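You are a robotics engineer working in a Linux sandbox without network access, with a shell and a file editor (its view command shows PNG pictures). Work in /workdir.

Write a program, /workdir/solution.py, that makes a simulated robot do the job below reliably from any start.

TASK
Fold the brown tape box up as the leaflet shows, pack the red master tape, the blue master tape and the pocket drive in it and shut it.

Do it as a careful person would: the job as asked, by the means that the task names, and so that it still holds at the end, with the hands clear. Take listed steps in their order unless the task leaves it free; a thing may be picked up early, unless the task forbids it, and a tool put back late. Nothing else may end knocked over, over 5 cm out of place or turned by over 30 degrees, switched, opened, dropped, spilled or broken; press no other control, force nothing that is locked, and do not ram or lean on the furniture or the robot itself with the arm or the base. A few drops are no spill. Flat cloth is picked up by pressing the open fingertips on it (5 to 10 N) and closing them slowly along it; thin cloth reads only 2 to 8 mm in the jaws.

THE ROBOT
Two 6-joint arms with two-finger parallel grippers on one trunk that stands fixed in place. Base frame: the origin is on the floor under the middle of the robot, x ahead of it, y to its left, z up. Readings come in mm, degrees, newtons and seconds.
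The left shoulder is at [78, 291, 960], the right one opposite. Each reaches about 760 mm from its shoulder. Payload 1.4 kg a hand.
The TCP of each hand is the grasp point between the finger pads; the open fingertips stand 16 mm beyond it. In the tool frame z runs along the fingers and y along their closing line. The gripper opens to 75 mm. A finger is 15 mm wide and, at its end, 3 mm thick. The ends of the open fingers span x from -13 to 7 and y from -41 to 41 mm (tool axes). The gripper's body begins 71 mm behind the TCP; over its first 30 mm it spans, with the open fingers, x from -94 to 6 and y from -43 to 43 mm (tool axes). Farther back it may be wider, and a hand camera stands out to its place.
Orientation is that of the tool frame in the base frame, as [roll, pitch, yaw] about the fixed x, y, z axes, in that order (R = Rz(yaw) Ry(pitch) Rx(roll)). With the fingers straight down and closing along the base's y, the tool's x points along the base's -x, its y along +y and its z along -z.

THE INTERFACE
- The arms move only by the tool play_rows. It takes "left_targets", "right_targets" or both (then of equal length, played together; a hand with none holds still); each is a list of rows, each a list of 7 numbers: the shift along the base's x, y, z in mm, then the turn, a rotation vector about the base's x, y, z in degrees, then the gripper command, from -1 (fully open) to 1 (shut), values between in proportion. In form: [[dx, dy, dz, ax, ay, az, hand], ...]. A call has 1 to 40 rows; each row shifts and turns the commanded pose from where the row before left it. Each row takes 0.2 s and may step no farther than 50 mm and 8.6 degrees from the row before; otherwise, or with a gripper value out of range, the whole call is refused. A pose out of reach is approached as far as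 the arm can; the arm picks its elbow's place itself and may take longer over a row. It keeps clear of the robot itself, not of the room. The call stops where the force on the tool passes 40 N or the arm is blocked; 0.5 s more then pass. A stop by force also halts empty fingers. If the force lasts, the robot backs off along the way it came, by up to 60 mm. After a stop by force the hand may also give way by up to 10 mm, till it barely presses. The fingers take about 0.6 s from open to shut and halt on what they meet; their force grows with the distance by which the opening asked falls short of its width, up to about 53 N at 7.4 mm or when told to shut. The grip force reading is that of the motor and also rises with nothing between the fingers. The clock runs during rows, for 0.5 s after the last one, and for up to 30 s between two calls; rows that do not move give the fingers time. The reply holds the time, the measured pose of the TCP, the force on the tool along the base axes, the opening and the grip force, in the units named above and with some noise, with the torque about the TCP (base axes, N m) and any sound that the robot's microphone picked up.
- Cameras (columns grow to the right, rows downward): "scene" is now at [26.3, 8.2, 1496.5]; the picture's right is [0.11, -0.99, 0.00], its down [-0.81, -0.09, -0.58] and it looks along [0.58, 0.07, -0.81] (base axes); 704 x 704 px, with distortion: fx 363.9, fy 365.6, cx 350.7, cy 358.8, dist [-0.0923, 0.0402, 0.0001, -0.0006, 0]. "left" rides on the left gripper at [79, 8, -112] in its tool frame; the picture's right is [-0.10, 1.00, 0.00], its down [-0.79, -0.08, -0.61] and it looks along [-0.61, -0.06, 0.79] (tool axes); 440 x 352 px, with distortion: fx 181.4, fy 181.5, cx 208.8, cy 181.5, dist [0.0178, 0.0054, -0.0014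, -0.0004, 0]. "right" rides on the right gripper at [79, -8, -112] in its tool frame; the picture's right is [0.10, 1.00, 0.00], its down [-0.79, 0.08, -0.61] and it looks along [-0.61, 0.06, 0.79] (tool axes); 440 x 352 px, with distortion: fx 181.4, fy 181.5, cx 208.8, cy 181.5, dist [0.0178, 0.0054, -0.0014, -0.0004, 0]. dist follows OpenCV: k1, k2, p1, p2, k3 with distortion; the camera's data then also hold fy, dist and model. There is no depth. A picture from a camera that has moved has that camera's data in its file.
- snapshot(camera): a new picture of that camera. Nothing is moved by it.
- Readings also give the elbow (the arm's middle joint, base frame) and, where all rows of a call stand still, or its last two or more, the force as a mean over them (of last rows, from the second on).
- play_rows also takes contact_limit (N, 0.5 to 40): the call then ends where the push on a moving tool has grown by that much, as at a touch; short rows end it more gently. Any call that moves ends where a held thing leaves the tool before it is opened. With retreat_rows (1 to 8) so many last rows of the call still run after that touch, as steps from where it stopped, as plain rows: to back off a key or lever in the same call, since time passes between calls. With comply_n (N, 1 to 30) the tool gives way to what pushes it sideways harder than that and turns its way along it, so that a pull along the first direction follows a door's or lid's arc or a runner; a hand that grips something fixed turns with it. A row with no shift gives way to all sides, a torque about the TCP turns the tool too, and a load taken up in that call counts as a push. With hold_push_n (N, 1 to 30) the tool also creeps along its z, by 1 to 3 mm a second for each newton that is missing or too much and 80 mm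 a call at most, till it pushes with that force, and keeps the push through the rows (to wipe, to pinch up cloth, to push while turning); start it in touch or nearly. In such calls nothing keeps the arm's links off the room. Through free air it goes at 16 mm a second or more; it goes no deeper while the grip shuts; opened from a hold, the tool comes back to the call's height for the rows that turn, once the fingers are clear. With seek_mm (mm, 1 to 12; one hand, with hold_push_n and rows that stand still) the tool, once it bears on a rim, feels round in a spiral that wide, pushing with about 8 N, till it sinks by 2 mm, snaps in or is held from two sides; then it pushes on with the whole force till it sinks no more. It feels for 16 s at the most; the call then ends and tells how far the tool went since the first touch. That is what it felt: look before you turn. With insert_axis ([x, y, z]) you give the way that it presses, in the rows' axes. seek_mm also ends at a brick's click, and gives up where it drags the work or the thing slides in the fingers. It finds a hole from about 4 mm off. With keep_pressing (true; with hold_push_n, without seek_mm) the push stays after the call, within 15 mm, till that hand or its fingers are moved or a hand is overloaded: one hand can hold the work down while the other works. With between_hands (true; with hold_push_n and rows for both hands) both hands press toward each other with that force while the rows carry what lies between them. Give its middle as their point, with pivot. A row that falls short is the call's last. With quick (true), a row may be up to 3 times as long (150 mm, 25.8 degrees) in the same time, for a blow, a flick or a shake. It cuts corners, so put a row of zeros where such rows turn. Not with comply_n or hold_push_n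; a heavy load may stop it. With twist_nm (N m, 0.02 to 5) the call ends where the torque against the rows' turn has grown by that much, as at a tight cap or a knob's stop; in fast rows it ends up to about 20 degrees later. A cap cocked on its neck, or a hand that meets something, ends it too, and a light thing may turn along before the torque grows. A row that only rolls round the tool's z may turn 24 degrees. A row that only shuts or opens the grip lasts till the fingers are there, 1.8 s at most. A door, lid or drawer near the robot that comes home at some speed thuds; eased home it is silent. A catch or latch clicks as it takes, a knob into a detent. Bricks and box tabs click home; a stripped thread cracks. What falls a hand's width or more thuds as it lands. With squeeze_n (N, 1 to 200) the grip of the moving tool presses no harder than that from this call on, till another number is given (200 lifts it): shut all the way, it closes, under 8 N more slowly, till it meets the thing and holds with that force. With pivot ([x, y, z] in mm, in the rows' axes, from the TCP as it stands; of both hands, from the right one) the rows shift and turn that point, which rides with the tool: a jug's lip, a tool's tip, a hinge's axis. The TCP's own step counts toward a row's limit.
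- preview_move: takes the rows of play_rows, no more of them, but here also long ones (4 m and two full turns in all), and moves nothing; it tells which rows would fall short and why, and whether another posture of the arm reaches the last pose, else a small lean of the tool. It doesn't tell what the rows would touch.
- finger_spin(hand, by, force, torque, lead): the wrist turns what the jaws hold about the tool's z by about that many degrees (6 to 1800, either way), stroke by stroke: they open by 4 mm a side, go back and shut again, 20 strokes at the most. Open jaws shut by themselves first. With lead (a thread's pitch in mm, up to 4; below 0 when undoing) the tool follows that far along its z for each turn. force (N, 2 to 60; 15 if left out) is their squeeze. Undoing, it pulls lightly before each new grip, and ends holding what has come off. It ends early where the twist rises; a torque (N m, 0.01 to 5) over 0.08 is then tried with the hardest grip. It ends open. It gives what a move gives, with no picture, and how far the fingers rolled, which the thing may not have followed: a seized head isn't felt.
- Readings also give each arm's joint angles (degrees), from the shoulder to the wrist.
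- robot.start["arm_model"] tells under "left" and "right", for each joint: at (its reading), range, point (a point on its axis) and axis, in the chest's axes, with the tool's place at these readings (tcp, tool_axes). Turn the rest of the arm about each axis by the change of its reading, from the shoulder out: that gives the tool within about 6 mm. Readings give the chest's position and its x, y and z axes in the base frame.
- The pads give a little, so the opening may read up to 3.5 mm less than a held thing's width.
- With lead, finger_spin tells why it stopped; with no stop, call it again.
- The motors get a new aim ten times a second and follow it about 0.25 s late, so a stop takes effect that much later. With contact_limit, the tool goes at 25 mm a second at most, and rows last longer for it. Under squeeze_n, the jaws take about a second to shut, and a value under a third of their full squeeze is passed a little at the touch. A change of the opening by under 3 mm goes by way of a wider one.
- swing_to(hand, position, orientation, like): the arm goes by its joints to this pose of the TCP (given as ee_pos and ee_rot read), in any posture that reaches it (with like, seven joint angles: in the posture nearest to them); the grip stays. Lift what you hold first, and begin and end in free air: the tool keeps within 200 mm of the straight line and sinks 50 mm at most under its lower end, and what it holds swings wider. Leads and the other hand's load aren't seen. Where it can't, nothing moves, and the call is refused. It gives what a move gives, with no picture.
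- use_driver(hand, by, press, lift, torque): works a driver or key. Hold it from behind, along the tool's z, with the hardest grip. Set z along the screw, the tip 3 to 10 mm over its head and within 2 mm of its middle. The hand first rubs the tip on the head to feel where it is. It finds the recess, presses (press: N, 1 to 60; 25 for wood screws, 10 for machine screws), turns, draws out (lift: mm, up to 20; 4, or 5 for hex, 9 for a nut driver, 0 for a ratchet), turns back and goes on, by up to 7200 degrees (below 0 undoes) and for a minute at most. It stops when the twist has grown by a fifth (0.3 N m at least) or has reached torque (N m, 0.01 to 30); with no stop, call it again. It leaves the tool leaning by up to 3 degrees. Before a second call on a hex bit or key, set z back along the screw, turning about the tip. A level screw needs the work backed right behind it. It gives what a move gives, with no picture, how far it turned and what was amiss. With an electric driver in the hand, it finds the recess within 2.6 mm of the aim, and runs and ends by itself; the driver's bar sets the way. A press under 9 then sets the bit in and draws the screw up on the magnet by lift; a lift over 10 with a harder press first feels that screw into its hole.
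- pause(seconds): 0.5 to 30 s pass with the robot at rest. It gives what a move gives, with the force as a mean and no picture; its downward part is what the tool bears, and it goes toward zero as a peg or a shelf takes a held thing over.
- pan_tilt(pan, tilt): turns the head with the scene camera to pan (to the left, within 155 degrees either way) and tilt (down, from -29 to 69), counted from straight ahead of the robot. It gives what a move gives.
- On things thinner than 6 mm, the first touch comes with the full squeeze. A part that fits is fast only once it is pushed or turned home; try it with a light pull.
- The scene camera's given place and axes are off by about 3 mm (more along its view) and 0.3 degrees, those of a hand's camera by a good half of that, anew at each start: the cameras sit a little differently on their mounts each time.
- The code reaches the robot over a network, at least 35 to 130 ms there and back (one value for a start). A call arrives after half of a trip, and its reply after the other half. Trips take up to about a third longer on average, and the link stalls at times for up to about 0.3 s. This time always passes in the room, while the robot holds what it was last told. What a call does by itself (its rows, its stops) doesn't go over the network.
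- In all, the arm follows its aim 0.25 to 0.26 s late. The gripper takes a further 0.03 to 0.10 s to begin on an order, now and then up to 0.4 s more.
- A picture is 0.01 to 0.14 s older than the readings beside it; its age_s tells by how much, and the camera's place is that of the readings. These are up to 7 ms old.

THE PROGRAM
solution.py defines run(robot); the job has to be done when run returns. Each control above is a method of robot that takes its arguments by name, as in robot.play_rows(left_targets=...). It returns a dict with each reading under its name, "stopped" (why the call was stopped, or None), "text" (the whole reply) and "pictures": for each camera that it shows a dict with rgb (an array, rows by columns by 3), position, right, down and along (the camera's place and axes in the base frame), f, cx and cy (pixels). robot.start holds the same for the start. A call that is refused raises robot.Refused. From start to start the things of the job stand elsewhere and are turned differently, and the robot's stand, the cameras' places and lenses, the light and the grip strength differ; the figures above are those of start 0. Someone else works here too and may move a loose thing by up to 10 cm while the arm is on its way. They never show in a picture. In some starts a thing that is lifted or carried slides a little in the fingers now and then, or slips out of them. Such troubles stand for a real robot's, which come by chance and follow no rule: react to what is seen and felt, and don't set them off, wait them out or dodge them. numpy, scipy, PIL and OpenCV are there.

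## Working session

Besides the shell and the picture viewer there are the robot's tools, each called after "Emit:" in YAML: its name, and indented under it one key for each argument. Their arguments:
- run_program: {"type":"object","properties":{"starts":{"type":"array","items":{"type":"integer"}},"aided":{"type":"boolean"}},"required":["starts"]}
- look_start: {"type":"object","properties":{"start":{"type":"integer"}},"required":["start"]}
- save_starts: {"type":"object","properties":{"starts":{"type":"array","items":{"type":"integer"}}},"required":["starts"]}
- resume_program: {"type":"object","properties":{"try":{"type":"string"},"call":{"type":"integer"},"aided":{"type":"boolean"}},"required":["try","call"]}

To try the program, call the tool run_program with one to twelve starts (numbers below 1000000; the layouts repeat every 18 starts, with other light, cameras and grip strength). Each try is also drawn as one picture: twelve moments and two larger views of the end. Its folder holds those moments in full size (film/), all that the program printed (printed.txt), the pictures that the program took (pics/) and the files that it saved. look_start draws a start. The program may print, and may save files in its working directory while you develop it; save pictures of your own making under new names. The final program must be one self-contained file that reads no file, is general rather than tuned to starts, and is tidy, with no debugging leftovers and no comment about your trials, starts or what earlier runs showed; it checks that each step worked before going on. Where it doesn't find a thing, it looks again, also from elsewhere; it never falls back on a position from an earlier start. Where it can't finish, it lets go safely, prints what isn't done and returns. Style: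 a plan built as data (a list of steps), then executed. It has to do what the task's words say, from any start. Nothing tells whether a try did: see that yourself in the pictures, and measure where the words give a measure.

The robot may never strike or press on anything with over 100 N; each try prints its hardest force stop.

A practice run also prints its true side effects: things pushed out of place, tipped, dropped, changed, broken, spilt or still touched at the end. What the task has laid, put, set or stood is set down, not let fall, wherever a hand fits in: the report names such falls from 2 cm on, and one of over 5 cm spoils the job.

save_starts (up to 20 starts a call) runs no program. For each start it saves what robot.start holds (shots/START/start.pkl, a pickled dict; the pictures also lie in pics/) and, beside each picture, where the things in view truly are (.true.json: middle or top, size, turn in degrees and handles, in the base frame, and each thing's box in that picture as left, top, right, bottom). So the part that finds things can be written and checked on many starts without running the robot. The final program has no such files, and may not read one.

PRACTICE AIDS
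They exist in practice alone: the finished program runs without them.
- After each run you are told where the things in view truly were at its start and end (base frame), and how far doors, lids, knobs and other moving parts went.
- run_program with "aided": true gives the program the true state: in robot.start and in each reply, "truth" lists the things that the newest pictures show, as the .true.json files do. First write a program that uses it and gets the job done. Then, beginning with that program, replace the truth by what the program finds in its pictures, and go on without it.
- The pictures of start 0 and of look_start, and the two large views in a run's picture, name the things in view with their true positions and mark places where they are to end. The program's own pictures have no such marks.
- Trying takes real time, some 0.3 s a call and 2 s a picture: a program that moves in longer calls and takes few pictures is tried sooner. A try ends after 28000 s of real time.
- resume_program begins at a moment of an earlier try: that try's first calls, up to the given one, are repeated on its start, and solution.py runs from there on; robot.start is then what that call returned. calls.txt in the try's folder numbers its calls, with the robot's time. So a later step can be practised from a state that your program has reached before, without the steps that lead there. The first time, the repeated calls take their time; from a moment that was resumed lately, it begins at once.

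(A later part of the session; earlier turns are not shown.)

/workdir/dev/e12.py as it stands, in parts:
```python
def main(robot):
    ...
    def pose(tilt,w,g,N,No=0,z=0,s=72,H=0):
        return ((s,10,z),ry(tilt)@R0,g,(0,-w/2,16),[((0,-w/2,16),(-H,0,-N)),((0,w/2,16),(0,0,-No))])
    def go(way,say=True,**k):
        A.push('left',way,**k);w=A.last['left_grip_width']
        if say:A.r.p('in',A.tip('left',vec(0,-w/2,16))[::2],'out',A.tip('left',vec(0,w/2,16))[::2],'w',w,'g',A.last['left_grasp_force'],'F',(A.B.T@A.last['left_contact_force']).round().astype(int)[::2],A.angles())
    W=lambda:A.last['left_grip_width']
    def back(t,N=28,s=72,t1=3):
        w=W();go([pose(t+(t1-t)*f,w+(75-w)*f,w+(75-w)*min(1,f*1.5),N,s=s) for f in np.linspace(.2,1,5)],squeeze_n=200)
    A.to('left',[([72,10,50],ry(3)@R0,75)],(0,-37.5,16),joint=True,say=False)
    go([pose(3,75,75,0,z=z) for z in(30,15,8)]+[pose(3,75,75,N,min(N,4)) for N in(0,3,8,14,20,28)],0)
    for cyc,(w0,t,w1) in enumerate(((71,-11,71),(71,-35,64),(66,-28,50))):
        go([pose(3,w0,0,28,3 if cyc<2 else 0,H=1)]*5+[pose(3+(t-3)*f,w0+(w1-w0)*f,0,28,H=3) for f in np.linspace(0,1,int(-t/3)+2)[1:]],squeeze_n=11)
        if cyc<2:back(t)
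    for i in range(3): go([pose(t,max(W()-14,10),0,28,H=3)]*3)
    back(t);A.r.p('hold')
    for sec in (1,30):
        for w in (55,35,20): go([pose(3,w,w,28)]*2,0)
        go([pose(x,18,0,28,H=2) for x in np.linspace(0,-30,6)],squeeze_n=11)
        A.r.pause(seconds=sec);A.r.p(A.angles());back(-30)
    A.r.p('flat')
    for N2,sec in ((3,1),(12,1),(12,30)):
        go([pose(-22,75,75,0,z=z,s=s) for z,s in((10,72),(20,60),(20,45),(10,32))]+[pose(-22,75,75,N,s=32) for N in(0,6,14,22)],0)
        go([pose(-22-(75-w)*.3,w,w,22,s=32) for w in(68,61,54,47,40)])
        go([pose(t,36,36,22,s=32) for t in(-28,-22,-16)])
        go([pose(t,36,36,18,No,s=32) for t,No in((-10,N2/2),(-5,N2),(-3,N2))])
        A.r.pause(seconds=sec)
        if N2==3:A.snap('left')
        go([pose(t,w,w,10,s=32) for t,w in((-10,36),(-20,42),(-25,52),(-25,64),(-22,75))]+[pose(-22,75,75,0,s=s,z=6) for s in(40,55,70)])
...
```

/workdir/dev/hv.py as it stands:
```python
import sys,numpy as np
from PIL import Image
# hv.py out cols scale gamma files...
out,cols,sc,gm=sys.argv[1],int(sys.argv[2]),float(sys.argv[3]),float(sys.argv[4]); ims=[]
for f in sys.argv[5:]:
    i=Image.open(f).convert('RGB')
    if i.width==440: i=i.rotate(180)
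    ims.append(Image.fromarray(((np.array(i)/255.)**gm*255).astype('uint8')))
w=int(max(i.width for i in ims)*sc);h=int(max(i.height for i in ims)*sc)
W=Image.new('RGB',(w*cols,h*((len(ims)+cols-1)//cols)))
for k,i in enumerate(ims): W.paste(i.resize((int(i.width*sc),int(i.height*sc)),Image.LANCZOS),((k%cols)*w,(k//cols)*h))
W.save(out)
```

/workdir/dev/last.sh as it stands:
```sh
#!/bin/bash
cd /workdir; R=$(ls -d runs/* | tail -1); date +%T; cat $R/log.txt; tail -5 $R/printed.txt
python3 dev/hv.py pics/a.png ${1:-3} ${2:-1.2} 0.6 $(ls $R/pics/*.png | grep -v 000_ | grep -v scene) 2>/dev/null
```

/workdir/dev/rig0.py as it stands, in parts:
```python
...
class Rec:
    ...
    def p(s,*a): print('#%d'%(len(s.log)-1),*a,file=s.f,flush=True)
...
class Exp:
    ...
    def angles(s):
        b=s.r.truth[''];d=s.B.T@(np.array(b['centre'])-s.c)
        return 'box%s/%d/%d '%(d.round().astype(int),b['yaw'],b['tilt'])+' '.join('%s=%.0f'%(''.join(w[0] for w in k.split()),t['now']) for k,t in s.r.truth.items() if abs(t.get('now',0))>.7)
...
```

Emit:
run_program:
  starts: [14]
  aided: true

```text
start 14: the program crashed; ended at 45 s after 25 calls; force stops 3, the hardest at 40 N; side effects: tape box is still touched; tape box right side is still touched; picture: runs/023_start14/film.png
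truly, at the start (base frame, mm): brown tape box middle [331.0, 69.0, 751.0], turned 7.0 degrees; master tape middle [359.0, -167.0, 760.0], turned -66.0 degrees; brown tape box inside top [331.0, 70.0, 753.0], turned 7.0 degrees; master tape middle [283.0, -289.0, 758.0], turned 136.0 degrees; pocket drive middle [508.0, -250.0, 760.0], turned 91.0 degrees; brown tape box left side middle [215.0, 54.0, 751.0], turned to -0.0 degrees (shut 90.0, open 0.0); brown tape box front wall middle [347.0, -53.0, 751.0], turned to -0.0 degrees (shut 90.0, open 0.0); brown tape box left front ear middle [231.0, -68.0, 751.0], turned to -0.0 degrees (shut 90.0, open 0.0); brown tape box back wall middle [316.0, 190.0, 751.0], turned to 0.0 degrees (shut 90.0, open 0.0); brown tape box left back ear middle [200.0, 175.0, 751.0], turned to 0.0 degrees (shut 90.0, open 0.0); brown tape box wall top middle [350.0, -81.0, 751.0], turned to -0.0 degrees (shut 90.0, open 0.0); brown tape box right side middle [448.0, 83.0, 751.0], turned to -0.0 degrees (shut 90.0, open 0.0); brown tape box inner wall middle [354.0, -110.0, 751.0], turned to 0.0 degrees (shut 90.0, open 0.0); brown tape box right front ear middle [463.0, -38.0, 751.0], turned to -0.0 degrees (shut 90.0, open 0.0); brown tape box right back ear middle [432.0, 204.0, 751.0], turned to 0.0 degrees (shut 90.0, open 0.0); brown tape box lid middle [302.0, 306.0, 751.0], turned to 0.0 degrees (shut 90.0, open 0.0)
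truly, at the end (base frame, mm): brown tape box middle [321.0, 66.0, 751.0], turned 6.0 degrees; master tape middle [351.0, -170.0, 760.0], turned -58.0 degrees; brown tape box inside top [320.0, 68.0, 753.0], turned 6.0 degrees; master tape middle [283.0, -289.0, 758.0], turned 136.0 degrees; pocket drive middle [508.0, -250.0, 760.0], turned 91.0 degrees; brown tape box right side middle [423.0, 77.0, 775.0], turned to 64.4 degrees (shut 90.0, open 0.0); brown tape box right back ear middle [410.0, 198.0, 774.0], turned to 0.1 degrees (shut 90.0, open 0.0); brown tape box right front ear middle [436.0, -45.0, 775.0], turned to 0.0 degrees (shut 90.0, open 0.0); brown tape box back wall middle [308.0, 188.0, 752.0], turned to 0.1 degrees (shut 90.0, open 0.0); brown tape box front wall middle [334.0, -55.0, 752.0], turned to 0.1 degrees (shut 90.0, open 0.0); brown tape box wall top middle [337.0, -84.0, 752.0], turned to -0.2 degrees (shut 90.0, open 0.0); brown tape box inner wall middle [340.0, -112.0, 752.0], turned to -0.1 degrees (shut 90.0, open 0.0); brown tape box left side middle [204.0, 54.0, 752.0], turned to 0.1 degrees (shut 90.0, open 0.0); brown tape box right lid wing middle [401.0, 319.0, 752.0], turned to 0.1 degrees (shut 90.0, open 0.0); brown tape box left back ear middle [191.0, 175.0, 752.0], turned to 0.4 degrees (shut 90.0, open 0.0); brown tape box lid middle [295.0, 304.0, 752.0], turned to -0.1 degrees (shut 90.0, open 0.0)
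truly, parts that move: brown tape box left side turns from 90 (shut) to 0 (open) degrees: -0 at the start, -0 to 0.1 on the way, 0.1 at the end; brown tape box front wall turns from 90 (shut) to 0 (open) degrees: -0 at the start, -0 to 0.1 on the way, 0.1 at the end; brown tape box left front ear turns from 90 (shut) to 0 (open) degrees: -0 at the start, -0 to -0 on the way, 0 at the end; brown tape box back wall turns from 90 (shut) to 0 (open) degrees: 0 at the start, 0 to 0.2 on the way, 0.1 at the end; brown tape box left back ear turns from 90 (shut) to 0 (open) degrees: 0 at the start, 0 to 0.4 on the way, 0.4 at the end; brown tape box wall top turns from 90 (shut) to 0 (open) degrees: -0 at the start, -0.2 to -0 on the way, -0.2 at the end; brown tape box right side turns from 90 (shut) to 0 (open) degrees: -0 at the start, -0 to 75.6 on the way, 64.4 at the end; brown tape box inner wall turns from 90 (shut) to 0 (open) degrees: 0 at the start, -0.1 to 0 on the way, -0.1 at the end
Traceback (most recent call last):
  File "solution.py", line 178, in run
    try: main(r)
         ~~~~^^^
  File "solution.py", line 269, in main
    for w in (55,35,20): go([pose(3,w,w,28)]*2,0)
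                         ~~^^^^^^^^^^^^^^^^^^^^^^
  File "solution.py", line 256, in go
    A.push('left',way,**k);w=A.last['left_grip_width']
    ~~~~~~^^^^^^^^^^^^^^^^
  File "solution.py", line 246, in push
    s.play({h:out},**k)
    ~~~~~~^^^^^^^^^^^^^
  File "solution.py", line 221, in play
    s.r.p('STOP',s.last['stopped'],[s.last[k] for k in short]); s.stops=getattr(s,'stops',0)+1; assert s.stops<3
                                                                                                       ^^^^^^^^^
AssertionError
```

```bash
cd /workdir; dev/last.sh 3 1
```

```text
04:17:00
#8 in [66.6 -4.8] out [108.    0.2] w 41.7 g 0.1 F [ 2 24] box[2 0 1]/7/0 
#9 in [73.1 -4.7] out [147.5  -7.6] w 74.5 g 0.2 F [ 0 25] box[2 0 1]/7/0 
#10 in [64.5 -6.1] out [88.4  7.6] w 27.5 g 0.1 F [ 1 25] box[3 0 1]/7/0 rs=3
#11 in [73.8 -5. ] out [148.7  -7. ] w 74.9 g 0.0 F [ 0 25] box[3 0 1]/7/0 rs=3
#12 in [63.  -7.9] out [120.8  20.7] w 64.5 g 8.5 F [ 6 24] box[3 0 1]/7/0 rs=46
#13 in [63.7 -6.7] out [121.4  22.1] w 64.5 g 8.7 F [ 6 26] box[3 0 1]/7/0 rs=46
#14 in [63.2 -7. ] out [121.   21.7] w 64.5 g 8.0 F [ 5 26] box[2 0 1]/7/0 rs=46
#15 in [63.2 -7. ] out [121.   21.7] w 64.5 g 8.2 F [ 5 26] box[2 0 1]/7/0 rs=46
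#16 in [75.4 -4.9] out [149.3  -7.1] w 74.0 g 0.2 F [ 0 26] box[2 0 1]/7/0 rs=22
#16 hold
#17 STOP stopped in row 2 (left hand): the force on the tool passed its limit at 40 N (the readings are from after the stop); the commanded pose is now the measured one []
#20 in [78.3  3.7] out [101.   17.6] w 26.6 g 14.3 F [ 4 32] box[-5  0  1]/7/0 rs=76
#21 box[-5  0  1]/7/0 rs=76
#22 STOP stopped in row 2 (left hand): the force on the tool passed its limit at 40 N (the readings are from after the stop); the commanded pose is now the measured one []
#22 in [82.8  9.6] out [111.5  28.7] w 34.4 g 3.4 F [1 3] box[-9 -2  1]/6/0 rs=73
#25 STOP stopped in row 2 (left hand): the force on the tool passed its limit at 40 N (the readings are from after the stop); the commanded pose is now the measured one []
#25 wall 43.90589904785156 snap 2.1052584648132324
    ~~~~~~^^^^^^^^^^^^^
  File "solution.py", line 221, in play
    s.r.p('STOP',s.last['stopped'],[s.last[k] for k in short]); s.stops=getattr(s,'stops',0)+1; assert s.stops<3
                                                                                                       ^^^^^^^^^
AssertionError
```

```bash
cd /workdir/dev; python3 - <<'E'
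s=open('e12.py').read()
a=s.index("    for cyc,");b=s.index("    A.r.p('flat')")
s=s[:a]+'''    for cyc in range(8):
        a=ang();t=-13 if a<1.5 else -35 if a<12 else -28
        go([pose(3,71,0,28,3 if a<8 else 0,H=1)]*5,0,squeeze_n=11);w0=W();w1=w0-(0 if a<1.5 else 7 if a<12 else 14)
        go([pose(3+(t-3)*f,w0+(w1-w0)*f,0,28,H=3) for f in np.linspace(0,1,int(-t/2.5)+2)[1:]])
        if ang()>60:break
        back(t)
    for i in range(3): go([pose(t,max(W()-14,10),0,28,H=3)]*3)
    A.r.pause(seconds=1);back(t);A.r.p('hold')
    for w in (55,35,20): go([pose(3,w,0,28)]*2,0,squeeze_n=11)
    go([pose(x,18,0,28,H=2) for x in np.linspace(0,t,6)])
    A.r.pause(seconds=30);A.r.p(A.angles());back(t)
'''+s[b:]
open('e12.py','w').write(s)
E
cat core.py rig0.py e12.py > ../solution.py
```

```text
(no output)
```

Emit:
run_program:
  starts: [14]
  aided: true

```text
start 14: the program ran to its end; ended at 171 s after 50 calls; force stops 2, the hardest at 40 N; side effects: tape box is still touched; picture: runs/024_start14/film.png
truly, at the start (base frame, mm): brown tape box middle [331.0, 69.0, 751.0], turned 7.0 degrees; master tape middle [359.0, -167.0, 760.0], turned -66.0 degrees; brown tape box inside top [331.0, 70.0, 753.0], turned 7.0 degrees; master tape middle [283.0, -289.0, 758.0], turned 136.0 degrees; pocket drive middle [508.0, -250.0, 760.0], turned 91.0 degrees; brown tape box left side middle [215.0, 54.0, 751.0], turned to -0.0 degrees (shut 90.0, open 0.0); brown tape box front wall middle [347.0, -53.0, 751.0], turned to -0.0 degrees (shut 90.0, open 0.0); brown tape box left front ear middle [231.0, -68.0, 751.0], turned to -0.0 degrees (shut 90.0, open 0.0); brown tape box back wall middle [316.0, 190.0, 751.0], turned to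 0.0 degrees (shut 90.0, open 0.0); brown tape box left back ear middle [200.0, 175.0, 751.0], turned to 0.0 degrees (shut 90.0, open 0.0); brown tape box wall top middle [350.0, -81.0, 751.0], turned to -0.0 degrees (shut 90.0, open 0.0); brown tape box right side middle [448.0, 83.0, 751.0], turned to -0.0 degrees (shut 90.0, open 0.0); brown tape box inner wall middle [354.0, -110.0, 751.0], turned to 0.0 degrees (shut 90.0, open 0.0); brown tape box right front ear middle [463.0, -38.0, 751.0], turned to -0.0 degrees (shut 90.0, open 0.0); brown tape box right back ear middle [432.0, 204.0, 751.0], turned to 0.0 degrees (shut 90.0, open 0.0); brown tape box lid middle [302.0, 306.0, 751.0], turned to 0.0 degrees (shut 90.0, open 0.0)
truly, at the end (base frame, mm): brown tape box middle [307.0, 64.0, 751.0], turned 9.0 degrees; master tape middle [351.0, -172.0, 760.0], turned -58.0 degrees; brown tape box inside top [307.0, 66.0, 753.0], turned 9.0 degrees; master tape middle [283.0, -289.0, 758.0], turned 136.0 degrees; pocket drive middle [508.0, -250.0, 760.0], turned 91.0 degrees; brown tape box right side middle [406.0, 79.0, 776.0], turned to 70.1 degrees (shut 90.0, open 0.0); brown tape box right back ear middle [388.0, 200.0, 775.0], turned to 0.1 degrees (shut 90.0, open 0.0); brown tape box right front ear middle [424.0, -42.0, 775.0], turned to 0.0 degrees (shut 90.0, open 0.0); brown tape box back wall middle [289.0, 185.0, 751.0], turned to 0.0 degrees (shut 90.0, open 0.0); brown tape box front wall middle [325.0, -57.0, 752.0], turned to 0.0 degrees (shut 90.0, open 0.0); brown tape box wall top middle [330.0, -85.0, 752.0], turned to -0.0 degrees (shut 90.0, open 0.0); brown tape box inner wall middle [334.0, -113.0, 752.0], turned to -0.0 degrees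 (shut 90.0, open 0.0); brown tape box left side middle [191.0, 46.0, 752.0], turned to 0.1 degrees (shut 90.0, open 0.0); brown tape box right lid wing middle [376.0, 320.0, 752.0], turned to 0.1 degrees (shut 90.0, open 0.0); brown tape box left back ear middle [173.0, 167.0, 752.0], turned to 0.1 degrees (shut 90.0, open 0.0); brown tape box lid middle [271.0, 301.0, 751.0], turned to -0.0 degrees (shut 90.0, open 0.0)
truly, parts that move: brown tape box left side turns from 90 (shut) to 0 (open) degrees: -0 at the start, -0 to 0.1 on the way, 0.1 at the end; brown tape box front wall turns from 90 (shut) to 0 (open) degrees: -0 at the start, -0 to 0.1 on the way, 0 at the end; brown tape box left front ear turns from 90 (shut) to 0 (open) degrees: -0 at the start, -0 to 0.3 on the way, 0.2 at the end; brown tape box back wall turns from 90 (shut) to 0 (open) degrees: 0 at the start, 0 to 0.3 on the way, 0 at the end; brown tape box left back ear turns from 90 (shut) to 0 (open) degrees: 0 at the start, 0 to 0.2 on the way, 0.1 at the end; brown tape box wall top turns from 90 (shut) to 0 (open) degrees: -0 at the start, -0.1 to -0 on the way, -0 at the end; brown tape box right side turns from 90 (shut) to 0 (open) degrees: -0 at the start, -0 to 118.6 on the way, 70.1 at the end; brown tape box inner wall turns from 90 (shut) to 0 (open) degrees: 0 at the start, -0.1 to 0 on the way, -0 at the end
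```

```bash
cd /workdir; dev/last.sh 3 1
```

```text
04:20:40
#9 in [65.8 -4.7] out [108.3   1.9] w 43.0 g 0.0 F [ 2 26] box[1 0 1]/7/0 
#10 in [71.5 -5.1] out [146.2  -8.1] w 74.8 g 0.0 F [ 0 26] box[1 0 1]/7/0 
#11 STOP stopped in row 2 (left hand): the force on the tool passed its limit at 40 N (the readings are from after the stop); the commanded pose is now the measured one []
#12 in [67.2 -5.6] out [134.1   7.1] w 68.1 g 7.8 F [ 5 29] box[2 0 1]/7/0 rs=20
#13 in [75.3 -5.6] out [148.4  -8.3] w 73.1 g 0.1 F [ 1 27] box[2 0 1]/7/0 rs=3
#15 in [66.6 -8. ] out [116.3  24.6] w 59.4 g 7.3 F [ 4 28] box[2 0 1]/7/0 rs=53
#16 in [78.3 -5.9] out [151.9  -7.3] w 73.6 g 0.1 F [ 1 28] box[2 0 1]/7/0 rs=22
#18 in [69.9 -7.7] out [115.   15.5] w 50.7 g 6.9 F [ 6 26] box[1 0 1]/7/0 rs=64
#19 in [71.3 -8.6] out [113.7  14. ] w 48.1 g 7.9 F [ 6 27] box[0 0 1]/7/0 rs=64
#20 in [71.2 -8.5] out [113.5  14.1] w 48.0 g 6.9 F [ 6 26] box[0 0 1]/7/0 rs=64
#21 in [71.1 -8.6] out [113.4  14.1] w 48.0 g 6.9 F [ 6 27] box[0 0 1]/7/0 rs=64
#23 in [83.  -6.2] out [157.5  -6.6] w 74.5 g 0.0 F [ 0 28] box[-1  0  1]/7/0 rs=34
#23 hold
#27 in [75.6 -7.3] out [77.4 -6.4] w 2.0 g 52.1 F [ 3 28] box[-3 -1  1]/7/0 rs=118
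#28 box[-3 -1  1]/7/0 rs=119
#29 in [84.6 -6.1] out [159.6  -5.4] w 75.0 g 0.1 F [ 1 27] box[-3 -1  1]/7/0 rs=70
#29 flat
#31 in [37.6 -1.1] out [70.1 20.1] w 38.8 g 0.0 F [ 2 23] box[-6  0  1]/7/0 rs=118
#32 in [41.4 -1.2] out [76.  10.9] w 36.7 g 2.3 F [-1 22] box[-6  0  1]/7/0 rs=117
#33 in [46. -2.] out [83.1  2.5] w 37.4 g 7.5 F [ 1 22] box[-6  0  1]/7/0 rs=102
#36 in [64.2  3.9] out [133.9  31.3] w 74.9 g 0.0 F [-1  1] box[-2  0  1]/7/0 rs=70
#38 STOP stopped in row 2 (left hand): the force on the tool passed its limit at 40 N (the readings are from after the stop); the commanded pose is now the measured one []
#38 in [44.8  5.1] out [107.   33.5] w 68.4 g 0.3 F [1 2] box[-9  0  1]/7/0 rs=72
#39 in [49.3 -1.6] out [82.5 10.5] w 35.4 g 0.0 F [ 4 18] box[-30  -2   1]/8/0 rs=76
#40 in [46.7 -8. ] out [82.1 -4.5] w 35.5 g 0.0 F [ 3 27] box[-30  -2   1]/8/0 rs=70
#42 in [60.   3.7] out [130.6  29.3] w 75.1 g 0.1 F [-1  1] box[-31  -1   1]/9/0 rs=70
#44 in [28.6 -1.2] out [62.  18.4] w 38.7 g 0.1 F [ 0 26] box[-28  -2   1]/9/0 rs=105
#45 in [31.  -1.7] out [65.   8.2] w 35.4 g 0.0 F [ 1 24] box[-28  -2   1]/9/0 rs=98
#46 in [28.3 -7.4] out [63.8 -6.2] w 35.6 g 0.1 F [ 3 28] box[-28  -2   1]/9/0 rs=85
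#48 in [58.8  3.8] out [128.9  29.3] w 74.6 g 0.2 F [-1  0] box[-24  -2   1]/9/0 rs=70
#49 box[-24  -2   1]/9/0 rs=70
#50 wall 161.8508698940277 snap 4.814489364624023
```

View /workdir/runs/024_start14/film.png

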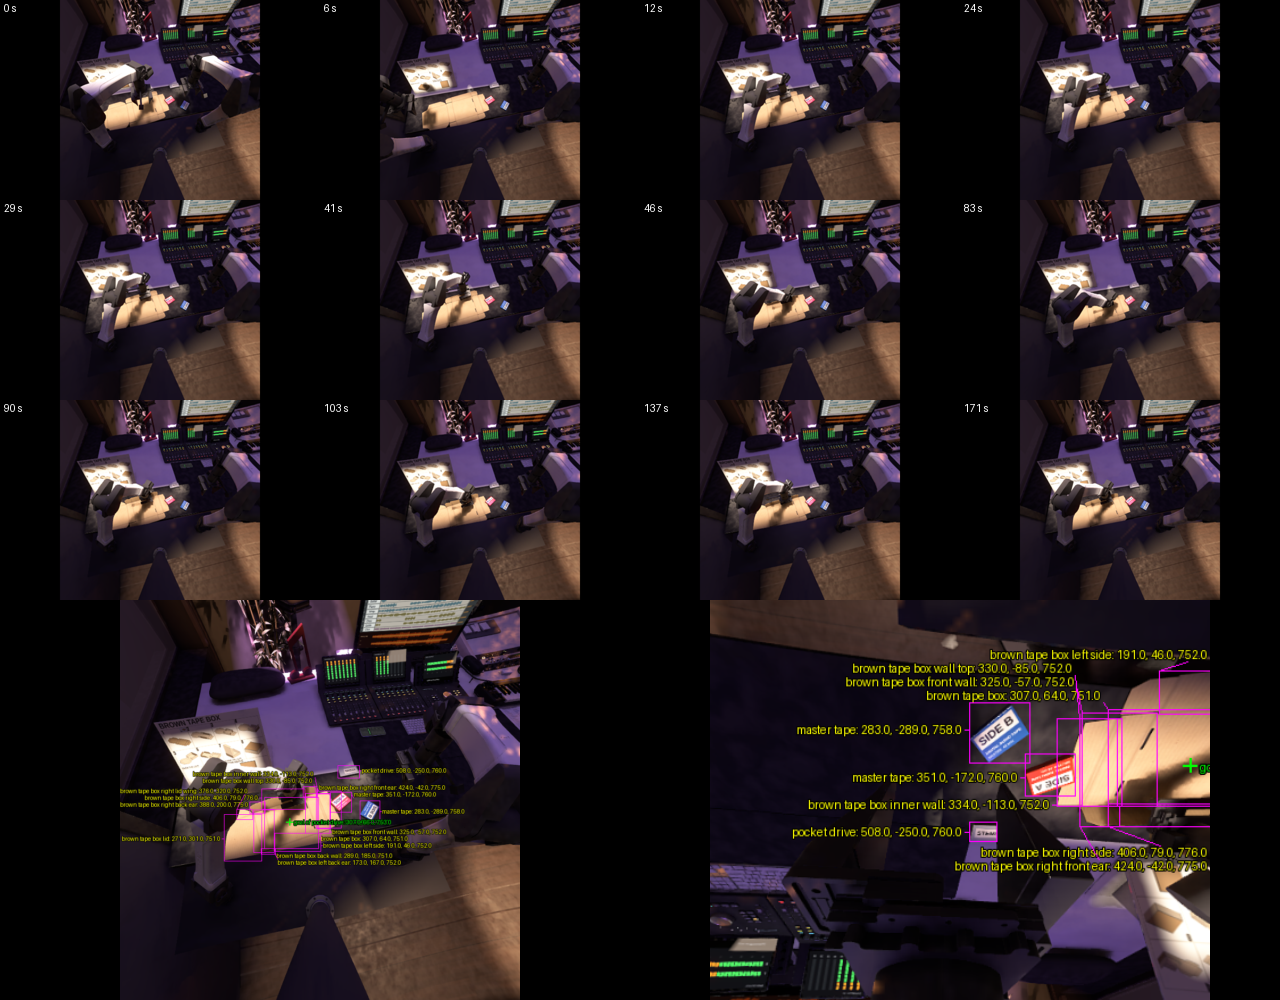

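```bash
cd /workdir; ls; ls dev; cat dev/core.py; cat dev/rig0.py; cat dev/e12.py; cat dev/model.py; cat dev/last.sh
```

```text
dev
pics
runs
shots
solution.py
start0
tab.py
ba.py
cam.py
core.py
e1.py
e10.py
e11.py
e12.py
e2.py
e3.py
e4.py
e5.py
e6.py
e7.py
e8.py
e9.py
fitk.py
flatfit.py
hv.py
kin.py
last.sh
lib0.py
lib1.py
model.py
mont.py
rig0.py
t.py
import numpy as np
import cv2
from scipy.spatial.transform import Rotation
from scipy.ndimage import map_coordinates

X, Y, Z = np.eye(3)
HANDS = ("left", "right")


def vec(*values):
    return np.array(values, float)


def unit(v):
    v = np.asarray(v, float)
    return v / (np.linalg.norm(v) + 1e-12)


def turn(rotvec):
    """Rotation matrix of a rotation vector in degrees."""
    return cv2.Rodrigues(np.radians(np.asarray(rotvec, float)))[0]


def turn_of(matrix):
    """Rotation vector, in degrees, of a rotation matrix."""
    return Rotation.from_matrix(matrix).as_rotvec(degrees=True)


def rx(a):
    return turn(X * a)


def ry(a):
    return turn(Y * a)


def rz(a):
    return turn(Z * a)


def sind(a):
    return np.sin(np.radians(a))


def cosd(a):
    return np.cos(np.radians(a))


def atan2d(y, x):
    return np.degrees(np.arctan2(y, x))


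def wrap(a, period=360.0):
    return (a + period / 2) % period - period / 2


DOWN = np.diag([-1.0, 1.0, -1.0])


# ---------------------------------------------------------------- arm kinematics

SHOULDER_OUT, UPPER_ARM, FOREARM, ELBOW_BEND, WRIST = 20.0, 264.0, 252.2, 13.76, 74.0
TCP_FROM_WRIST = vec(44.0, 0, 166.3)
JOINT_LOW = vec(-100, -60, 24, -84.5, 6, -114.5)
JOINT_HIGH = vec(100, 112, 168, 84.5, 174, 114.5)


def side_of(hand):
    return 1.0 if hand == "left" else -1.0


def shoulder(hand):
    return vec(60, 300 * side_of(hand), 960)


def forward(hand, q):
    """TCP, tool axes, and a point and the axis of each joint."""
    s = side_of(hand)
    plane = rz(-s * q[0])
    p2 = shoulder(hand) + plane @ X * SHOULDER_OUT
    along = lambda a: plane @ vec(sind(a), 0, cosd(a))
    p3 = p2 + UPPER_ARM * along(q[1])
    p4 = p3 + FOREARM * along(q[1] + q[2] - ELBOW_BEND)
    pitch = q[1] + q[2] + q[3]
    p5 = p4 + WRIST * along(pitch)
    wrist = plane @ ry(pitch)
    R = wrist @ rx(s * (90 - q[4])) @ rz(-s * q[5])
    axes = [-s * Z, plane @ Y, plane @ Y, plane @ Y, -s * wrist @ X, -s * R @ Z]
    return p5 + R @ TCP_FROM_WRIST, R, np.array([shoulder(hand), p2, p3, p4, p5, p5]), np.array(axes)


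def inverse(hand, p, R):
    """Joint angles for a pose, and by how much (mm or degrees) the pose is beyond the limits."""
    s = side_of(hand)
    w = p - R @ TCP_FROM_WRIST - shoulder(hand)
    azimuth = atan2d(w[1], w[0])
    local = rz(-azimuth) @ R
    pitch = atan2d(local[0, 2], local[2, 2]) % 360
    lean = -np.degrees(np.arcsin(np.clip(local[1, 2], -1, 1)))
    roll = atan2d(local[1, 0], local[1, 1])
    r = np.hypot(w[0], w[1]) - SHOULDER_OUT - WRIST * sind(pitch)
    h = w[2] - WRIST * cosd(pitch)
    d = np.hypot(r, h)
    bend = np.degrees(np.arccos(np.clip((d * d - UPPER_ARM ** 2 - FOREARM ** 2) / (2 * UPPER_ARM * FOREARM), -1, 1)))
    q2 = atan2d(r, h) - atan2d(FOREARM * sind(bend), UPPER_ARM + FOREARM * cosd(bend))
    q3 = bend + ELBOW_BEND
    q = vec(-s * azimuth, q2, q3, wrap(pitch - q2 - q3), 90 - s * lean, -s * roll)
    excess = max(np.max(JOINT_LOW - q), np.max(q - JOINT_HIGH)) + max(0.0, d - UPPER_ARM - FOREARM)
    return q, excess


def nearest_joints(hand, p, R, point):
    """Joint angles that put a point of the tool at p; its orientation gives way at the limits."""
    q, excess = inverse(hand, p - R @ point, R)
    if excess <= 0:
        return q
    q = np.clip(q, JOINT_LOW, JOINT_HIGH)
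    for _ in range(25):
        tcp, now, at, axes = forward(hand, q)
        here = tcp + now @ point
        error = np.r_[p - here, 0.25 * turn_of(R @ now.T)]
        J = np.vstack([np.radians(np.cross(axes, here - at)).T, 0.25 * axes.T])
        free = np.ones(6, bool)
        for _ in range(3):
            step = np.linalg.solve((J * free).T @ (J * free) + 0.02 * np.eye(6), (J * free).T @ error)
            free &= ~(((q <= JOINT_LOW) & (step < 0)) | ((q >= JOINT_HIGH) & (step > 0)))
        step *= free * min(1.0, 10 / (np.abs(step).max() + 1e-9))
        q = np.clip(q + step, JOINT_LOW, JOINT_HIGH)
        if np.abs(step).max() < 0.02:
            break
    return q


def weight_torques(hand, q):
    """Torque of the arm's own weight, in N m, about its three pitch joints."""
    tcp, R, at, axes = forward(hand, q)
    centres = np.array([(at[1] + at[2]) / 2, (at[2] + at[3]) / 2, at[4], tcp + R @ vec(-40, 0, -100)])
    weights = 9.81e-3 * vec(1.2, 0.9, 0.7, 0.9)
    outward = np.cross(axes[1], Z)
    return vec(*[weights[j:] @ ((centres[j:] - at[j + 1]) @ outward) for j in range(3)])


def bent(hand, q, errors):
    """True joint angles for read ones; errors holds six offsets and three compliances."""
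    sag = np.zeros(6)
    sag[1:4] = errors[6:9] * weight_torques(hand, q)
    return q + errors[:6] + sag


def true_pose(hand, q, errors):
    tcp, R, _, _ = forward(hand, bent(hand, q, errors))
    return tcp + errors[9:12], R


def joints_for(hand, p, R, point, errors):
    """Read joint angles at which a point of the tool is truly at p."""
    q = np.clip(inverse(hand, p - R @ point, R)[0], JOINT_LOW, JOINT_HIGH)
    for _ in range(2):
        tcp, axes, _, _ = forward(hand, q)
        true_tcp, true_axes = true_pose(hand, q, errors)
        shift = true_tcp + true_axes @ point - tcp - axes @ point
        q = nearest_joints(hand, p - shift, axes @ true_axes.T @ R, point)
    return q
import pickle,time
np.set_printoptions(suppress=True,precision=1,linewidth=200)
class Rec:
    def __init__(s,r): s._r=r; s.start=r.start; s.Refused=r.Refused; s.log=[('start',{},{k:v for k,v in r.start.items() if k!='pictures'})]; s.f=open('log.txt','w'); s.truth={}; s.see(r.start)
    def see(s,o):
        for t in o.get('truth') or []: s.truth[t['name'].replace('brown tape box','').strip()]=t
    def __getattr__(s,n):
        def f(**k):
            t0=time.time(); o=getattr(s._r,n)(**k); o['wall']=time.time()-t0; s.log.append((n,k,{a:b for a,b in o.items() if a!='pictures'})); s.see(o); return o
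        return f
    def p(s,*a): print('#%d'%(len(s.log)-1),*a,file=s.f,flush=True)
    def save(s): s.p('wall',sum(l[2].get('wall',0) for l in s.log),'snap',sum(l[2].get('wall',0) for l in s.log if l[0]=='snapshot')); pickle.dump(s.log,open('log.pkl','wb'))
def run(robot):
    r=Rec(robot)
    try: main(r)
    finally: r.save()
TIP=vec(0,0,16)
CAL={'left':vec(0.04,0.14,0.42,2.73,0.65,1.93,0.03,0.23,0.31,22.4,.6,2.7),'right':vec(-0.15,-0.11,-0.79,1.62,0.16,1.13,0.03,0.25,0.72,8.9,.4,2.1)}
PARK={'left':vec(250,380,1000),'right':vec(250,-380,1000)}
def aim(z,x=None,y=None):
    z=unit(z)
    if y is not None: x=np.cross(y,z)
    x=unit(np.asarray(x,float)-z*(np.asarray(x,float)@z)); return np.stack([x,np.cross(z,x),z],1)
class Exp:
    def __init__(s,robot):
        s.r=robot;s.last=robot.start;s.cq={h:s.q(h) for h in HANDS};s.w={h:min(75,s.last[h+'_grip_width']) for h in HANDS};s.frame()
    def frame(s):
        b=s.r.truth['']; s.c=vec(*b['centre'][:2],750.); s.B=rz(b['yaw'])
    def q(s,h): return np.array(s.last[h+'_joint angles'])[[0,1,3,4,5,6]]
    def tip(s,h,pt=TIP):
        p,R=true_pose(h,s.q(h),CAL[h]);return s.B.T@(p+R@pt-s.c)
    def path(s,h,way,pt,step,world=False,joint=False):
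        q=s.cq[h];out=[];w=s.w[h]
        for W in way:
            p,R=true_pose(h,q,CAL[h]);p=p+R@pt
            p1,R1=(vec(*W[0]),W[1]) if world else (s.c+s.B@vec(*W[0]),s.B@W[1])
            if len(W)>2:w=W[2]
            a=turn_of(R1@R.T);n=int(max(1,np.ceil(np.linalg.norm(p1-p)/step),np.ceil(np.linalg.norm(a)/7)))
            q0=q;qe=joints_for(h,p1,R1,pt,CAL[h])
            for i in range(1,n+1):
                q=q0+(qe-q0)*i/n if joint else joints_for(h,p+(p1-p)*i/n,turn(a*i/n)@R,pt,CAL[h]);out.append((q,w))
            pe,Re=true_pose(h,q,CAL[h]);e=np.linalg.norm(turn_of(Re@R1.T))
            if e>3 or np.linalg.norm(pe+Re@pt-p1)>2: s.r.p('relaxed',h,pe+Re@pt-p1,'%.0f deg'%e,q.round())
        return out
    def play(s,paths,**k):
        n=max(len(p) for p in paths.values());rows={h:[] for h in paths}
        for i in range(n):
            tq={h:p[min(i,len(p)-1)] for h,p in paths.items()};m=1
            for h,(q,w) in tq.items():
                a,A=forward(h,s.cq[h])[:2];b,B=forward(h,q)[:2];m=max(m,int(np.ceil(np.linalg.norm(b-a)/44)),int(np.ceil(np.linalg.norm(turn_of(B@A.T))/7.8)))
            for h,(q,w) in tq.items():
                P=[forward(h,s.cq[h]+(q-s.cq[h])*j/m)[:2] for j in range(m+1)]
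                rows[h]+=[[*map(float,b-a),*map(float,turn_of(B@A.T)),float(1-2*w/75)] for (a,A),(b,B) in zip(P,P[1:])];s.cq[h]=q;s.w[h]=w
        for i in range(0,len(next(iter(rows.values()))),40):
            s.last=s.r.play_rows(**{h+'_targets':r[i:i+40] for h,r in rows.items()},**k)
            short=[k for k in s.last if 'reach' in k]
            if s.last['stopped'] or short:
                s.r.p('STOP',s.last['stopped'],[s.last[k] for k in short]); s.stops=getattr(s,'stops',0)+1; assert s.stops<3
                for h in HANDS:s.cq[h]=s.q(h)
                break
    def to(s,h,way,pt=TIP,step=30,world=False,joint=False,say=True,**k):
        s.play({h:s.path(h,way,vec(*pt),step,world,joint)},**k)
        if say:s.say(h,way[-1][0],pt)
    def say(s,h,c,pt=TIP):
        L=s.last;s.r.p(h[0],vec(*c),'tip',s.tip(h,vec(*pt)),'F',(s.B.T@L[h+'_contact_force']).round().astype(int),'w',L[h+'_grip_width'],s.angles(),[l[:80] for l in L['text'].split('\n') if not l.startswith(('left','right','time','chest','head','stop'))] or '')
    def park(s,h):
        p,R=true_pose(h,s.q(h),CAL[h]);s.to(h,[(vec(p[0],p[1],max(p[2]+30,880)),R)],pt=(0,0,0),world=True,say=False);s.to(h,[(PARK[h],DOWN)],pt=(0,0,0),world=True,joint=True,say=False,step=45)
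    def angles(s):
        b=s.r.truth[''];d=s.B.T@(np.array(b['centre'])-s.c)
        return 'box%s/%d/%d '%(d.round().astype(int),b['yaw'],b['tilt'])+' '.join('%s=%.0f'%(''.join(w[0] for w in k.split()),t['now']) for k,t in s.r.truth.items() if abs(t.get('now',0))>.7)
    def snap(s,c): return s.r.snapshot(camera=c)

    def rows(s,h,way,say=True,pt=TIP,**k):
        s.play({h:[(joints_for(h,s.c+s.B@vec(*p),s.B@R,vec(*pt),CAL[h]),w) for p,R,w in way]},**k)
        if say:s.say(h,way[-1][0],pt)
    def push(s,h,way,**k):
        """way: (p,R,w,pt,[(tool point, force)])"""
        out=[]
        for p,R,w,pt,loads in way:
            q=joints_for(h,s.c+s.B@vec(*p),s.B@R,vec(*pt),CAL[h]);tcp,Rt,at,ax=forward(h,q)
            for a,f in loads: q=q+vec(.72,.72,.72,5.7,5.7,5.7)*(np.cross(ax,tcp+Rt@vec(*a)-at)@(s.B@vec(*f)))/1000
            out.append((q,w))
        s.play({h:out},**k)
def main(robot):
    A=Exp(robot)
    for h in HANDS: A.park(h)
    A.snap('scene')
    ang=lambda:A.r.truth['right side']['now']
    R0=rz(-90)@DOWN
    def pose(tilt,w,g,N,No=0,z=0,s=72,H=0):
        return ((s,10,z),ry(tilt)@R0,g,(0,-w/2,16),[((0,-w/2,16),(-H,0,-N)),((0,w/2,16),(0,0,-No))])
    def go(way,say=True,**k):
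        A.push('left',way,**k);w=A.last['left_grip_width']
        if say:A.r.p('in',A.tip('left',vec(0,-w/2,16))[::2],'out',A.tip('left',vec(0,w/2,16))[::2],'w',w,'g',A.last['left_grasp_force'],'F',(A.B.T@A.last['left_contact_force']).round().astype(int)[::2],A.angles())
    W=lambda:A.last['left_grip_width']
    def back(t,N=28,s=72,t1=3):
        w=W();go([pose(t+(t1-t)*f,w+(75-w)*f,w+(75-w)*min(1,f*1.5),N,s=s) for f in np.linspace(.2,1,5)],squeeze_n=200)
    A.to('left',[([72,10,50],ry(3)@R0,75)],(0,-37.5,16),joint=True,say=False)
    go([pose(3,75,75,0,z=z) for z in(30,15,8)]+[pose(3,75,75,N,min(N,4)) for N in(0,3,8,14,20,28)],0)
    for cyc in range(8):
        a=ang();t=-13 if a<1.5 else -35 if a<12 else -28
        go([pose(3,71,0,28,3 if a<8 else 0,H=1)]*5,0,squeeze_n=11);w0=W();w1=w0-(0 if a<1.5 else 7 if a<12 else 14)
        go([pose(3+(t-3)*f,w0+(w1-w0)*f,0,28,H=3) for f in np.linspace(0,1,int(-t/2.5)+2)[1:]])
        if ang()>60:break
        back(t)
    for i in range(3): go([pose(t,max(W()-14,10),0,28,H=3)]*3)
    A.r.pause(seconds=1);back(t);A.r.p('hold')
    for w in (55,35,20): go([pose(3,w,0,28)]*2,0,squeeze_n=11)
    go([pose(x,18,0,28,H=2) for x in np.linspace(0,t,6)])
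    A.r.pause(seconds=30);A.r.p(A.angles());back(t)
    A.r.p('flat')
    for N2,sec in ((3,1),(12,1),(12,30)):
        go([pose(-22,75,75,0,z=z,s=s) for z,s in((10,72),(20,60),(20,45),(10,32))]+[pose(-22,75,75,N,s=32) for N in(0,6,14,22)],0)
        go([pose(-22-(75-w)*.3,w,w,22,s=32) for w in(68,61,54,47,40)])
        go([pose(t,36,36,22,s=32) for t in(-28,-22,-16)])
        go([pose(t,36,36,18,No,s=32) for t,No in((-10,N2/2),(-5,N2),(-3,N2))])
        A.r.pause(seconds=sec)
        if N2==3:A.snap('left')
        go([pose(t,w,w,10,s=32) for t,w in((-10,36),(-20,42),(-25,52),(-25,64),(-22,75))]+[pose(-22,75,75,0,s=s,z=6) for s in(40,55,70)])
    A.r.pause(seconds=30);A.r.p(A.angles());A.snap('left')
TABLE=750.0
HALF=1.5
def mirrored(half): return half+[(-x,y) for x,y in half[::-1]]
def make_panels():
    P={}
    def add(name,parent,pivot,axis,outline): P[name]=(parent,np.array([*pivot,0.]),np.array([*axis,0.]),np.array([(x,y,0.) for x,y in outline]))
    add('base',None,(0,0),(1,0),mirrored([(91.5,-97),(91.5,96)]))
    add('front','base',(0,-97),(-1,0),mirrored([(93,-148),(93,-97)]))
    add('top','front',(0,-148),(-1,0),mirrored([(90,-154.5),(90,-148)]))
    add('inner','top',(0,-154.5),(-1,0),mirrored([(32,-204.5),(33,-207.5),(67,-207.5),(68,-204.5),(87,-204.5),(89.5,-154.5)]))
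    add('back','base',(0,96),(1,0),mirrored([(92,96),(92,147)]))
    add('lid','back',(0,147),(1,0),mirrored([(87.5,147),(87.5,331)]))
    add('flap','lid',(0,331),(1,0),mirrored([(82,331),(71,371)]))
    for s,n in((1,'R'),(-1,'L')):
        f=lambda o:[(s*x,y) for x,y in o][::s]
        add('side'+n,'base',(s*91.5,0),(0,-s),f([(91.5,-93.5),(143,-93.5),(143,93),(91.5,93)]))
        add('fear'+n,'side'+n,(0,-93.5),(-1,0),f([(94.5,-154),(131.5,-154),(141.5,-134),(141.5,-93.5),(94.5,-93.5)]))
        add('bear'+n,'side'+n,(0,93),(1,0),f([(94.5,93),(141.1,93),(141.1,131.5),(131.3,151),(94.5,151)]))
        add('wing'+n,'lid',(s*86.5,0),(0,-s),f([(86.5,151),(104,160),(119,178),(130,199),(130,306),(86.5,323)]))
    return P
PANELS=make_panels()
#!/bin/bash
cd /workdir; R=$(ls -d runs/* | tail -1); date +%T; cat $R/log.txt; tail -5 $R/printed.txt
python3 dev/hv.py pics/a.png ${1:-3} ${2:-1.2} 0.6 $(ls $R/pics/*.png | grep -v 000_ | grep -v scene) 2>/dev/null
```

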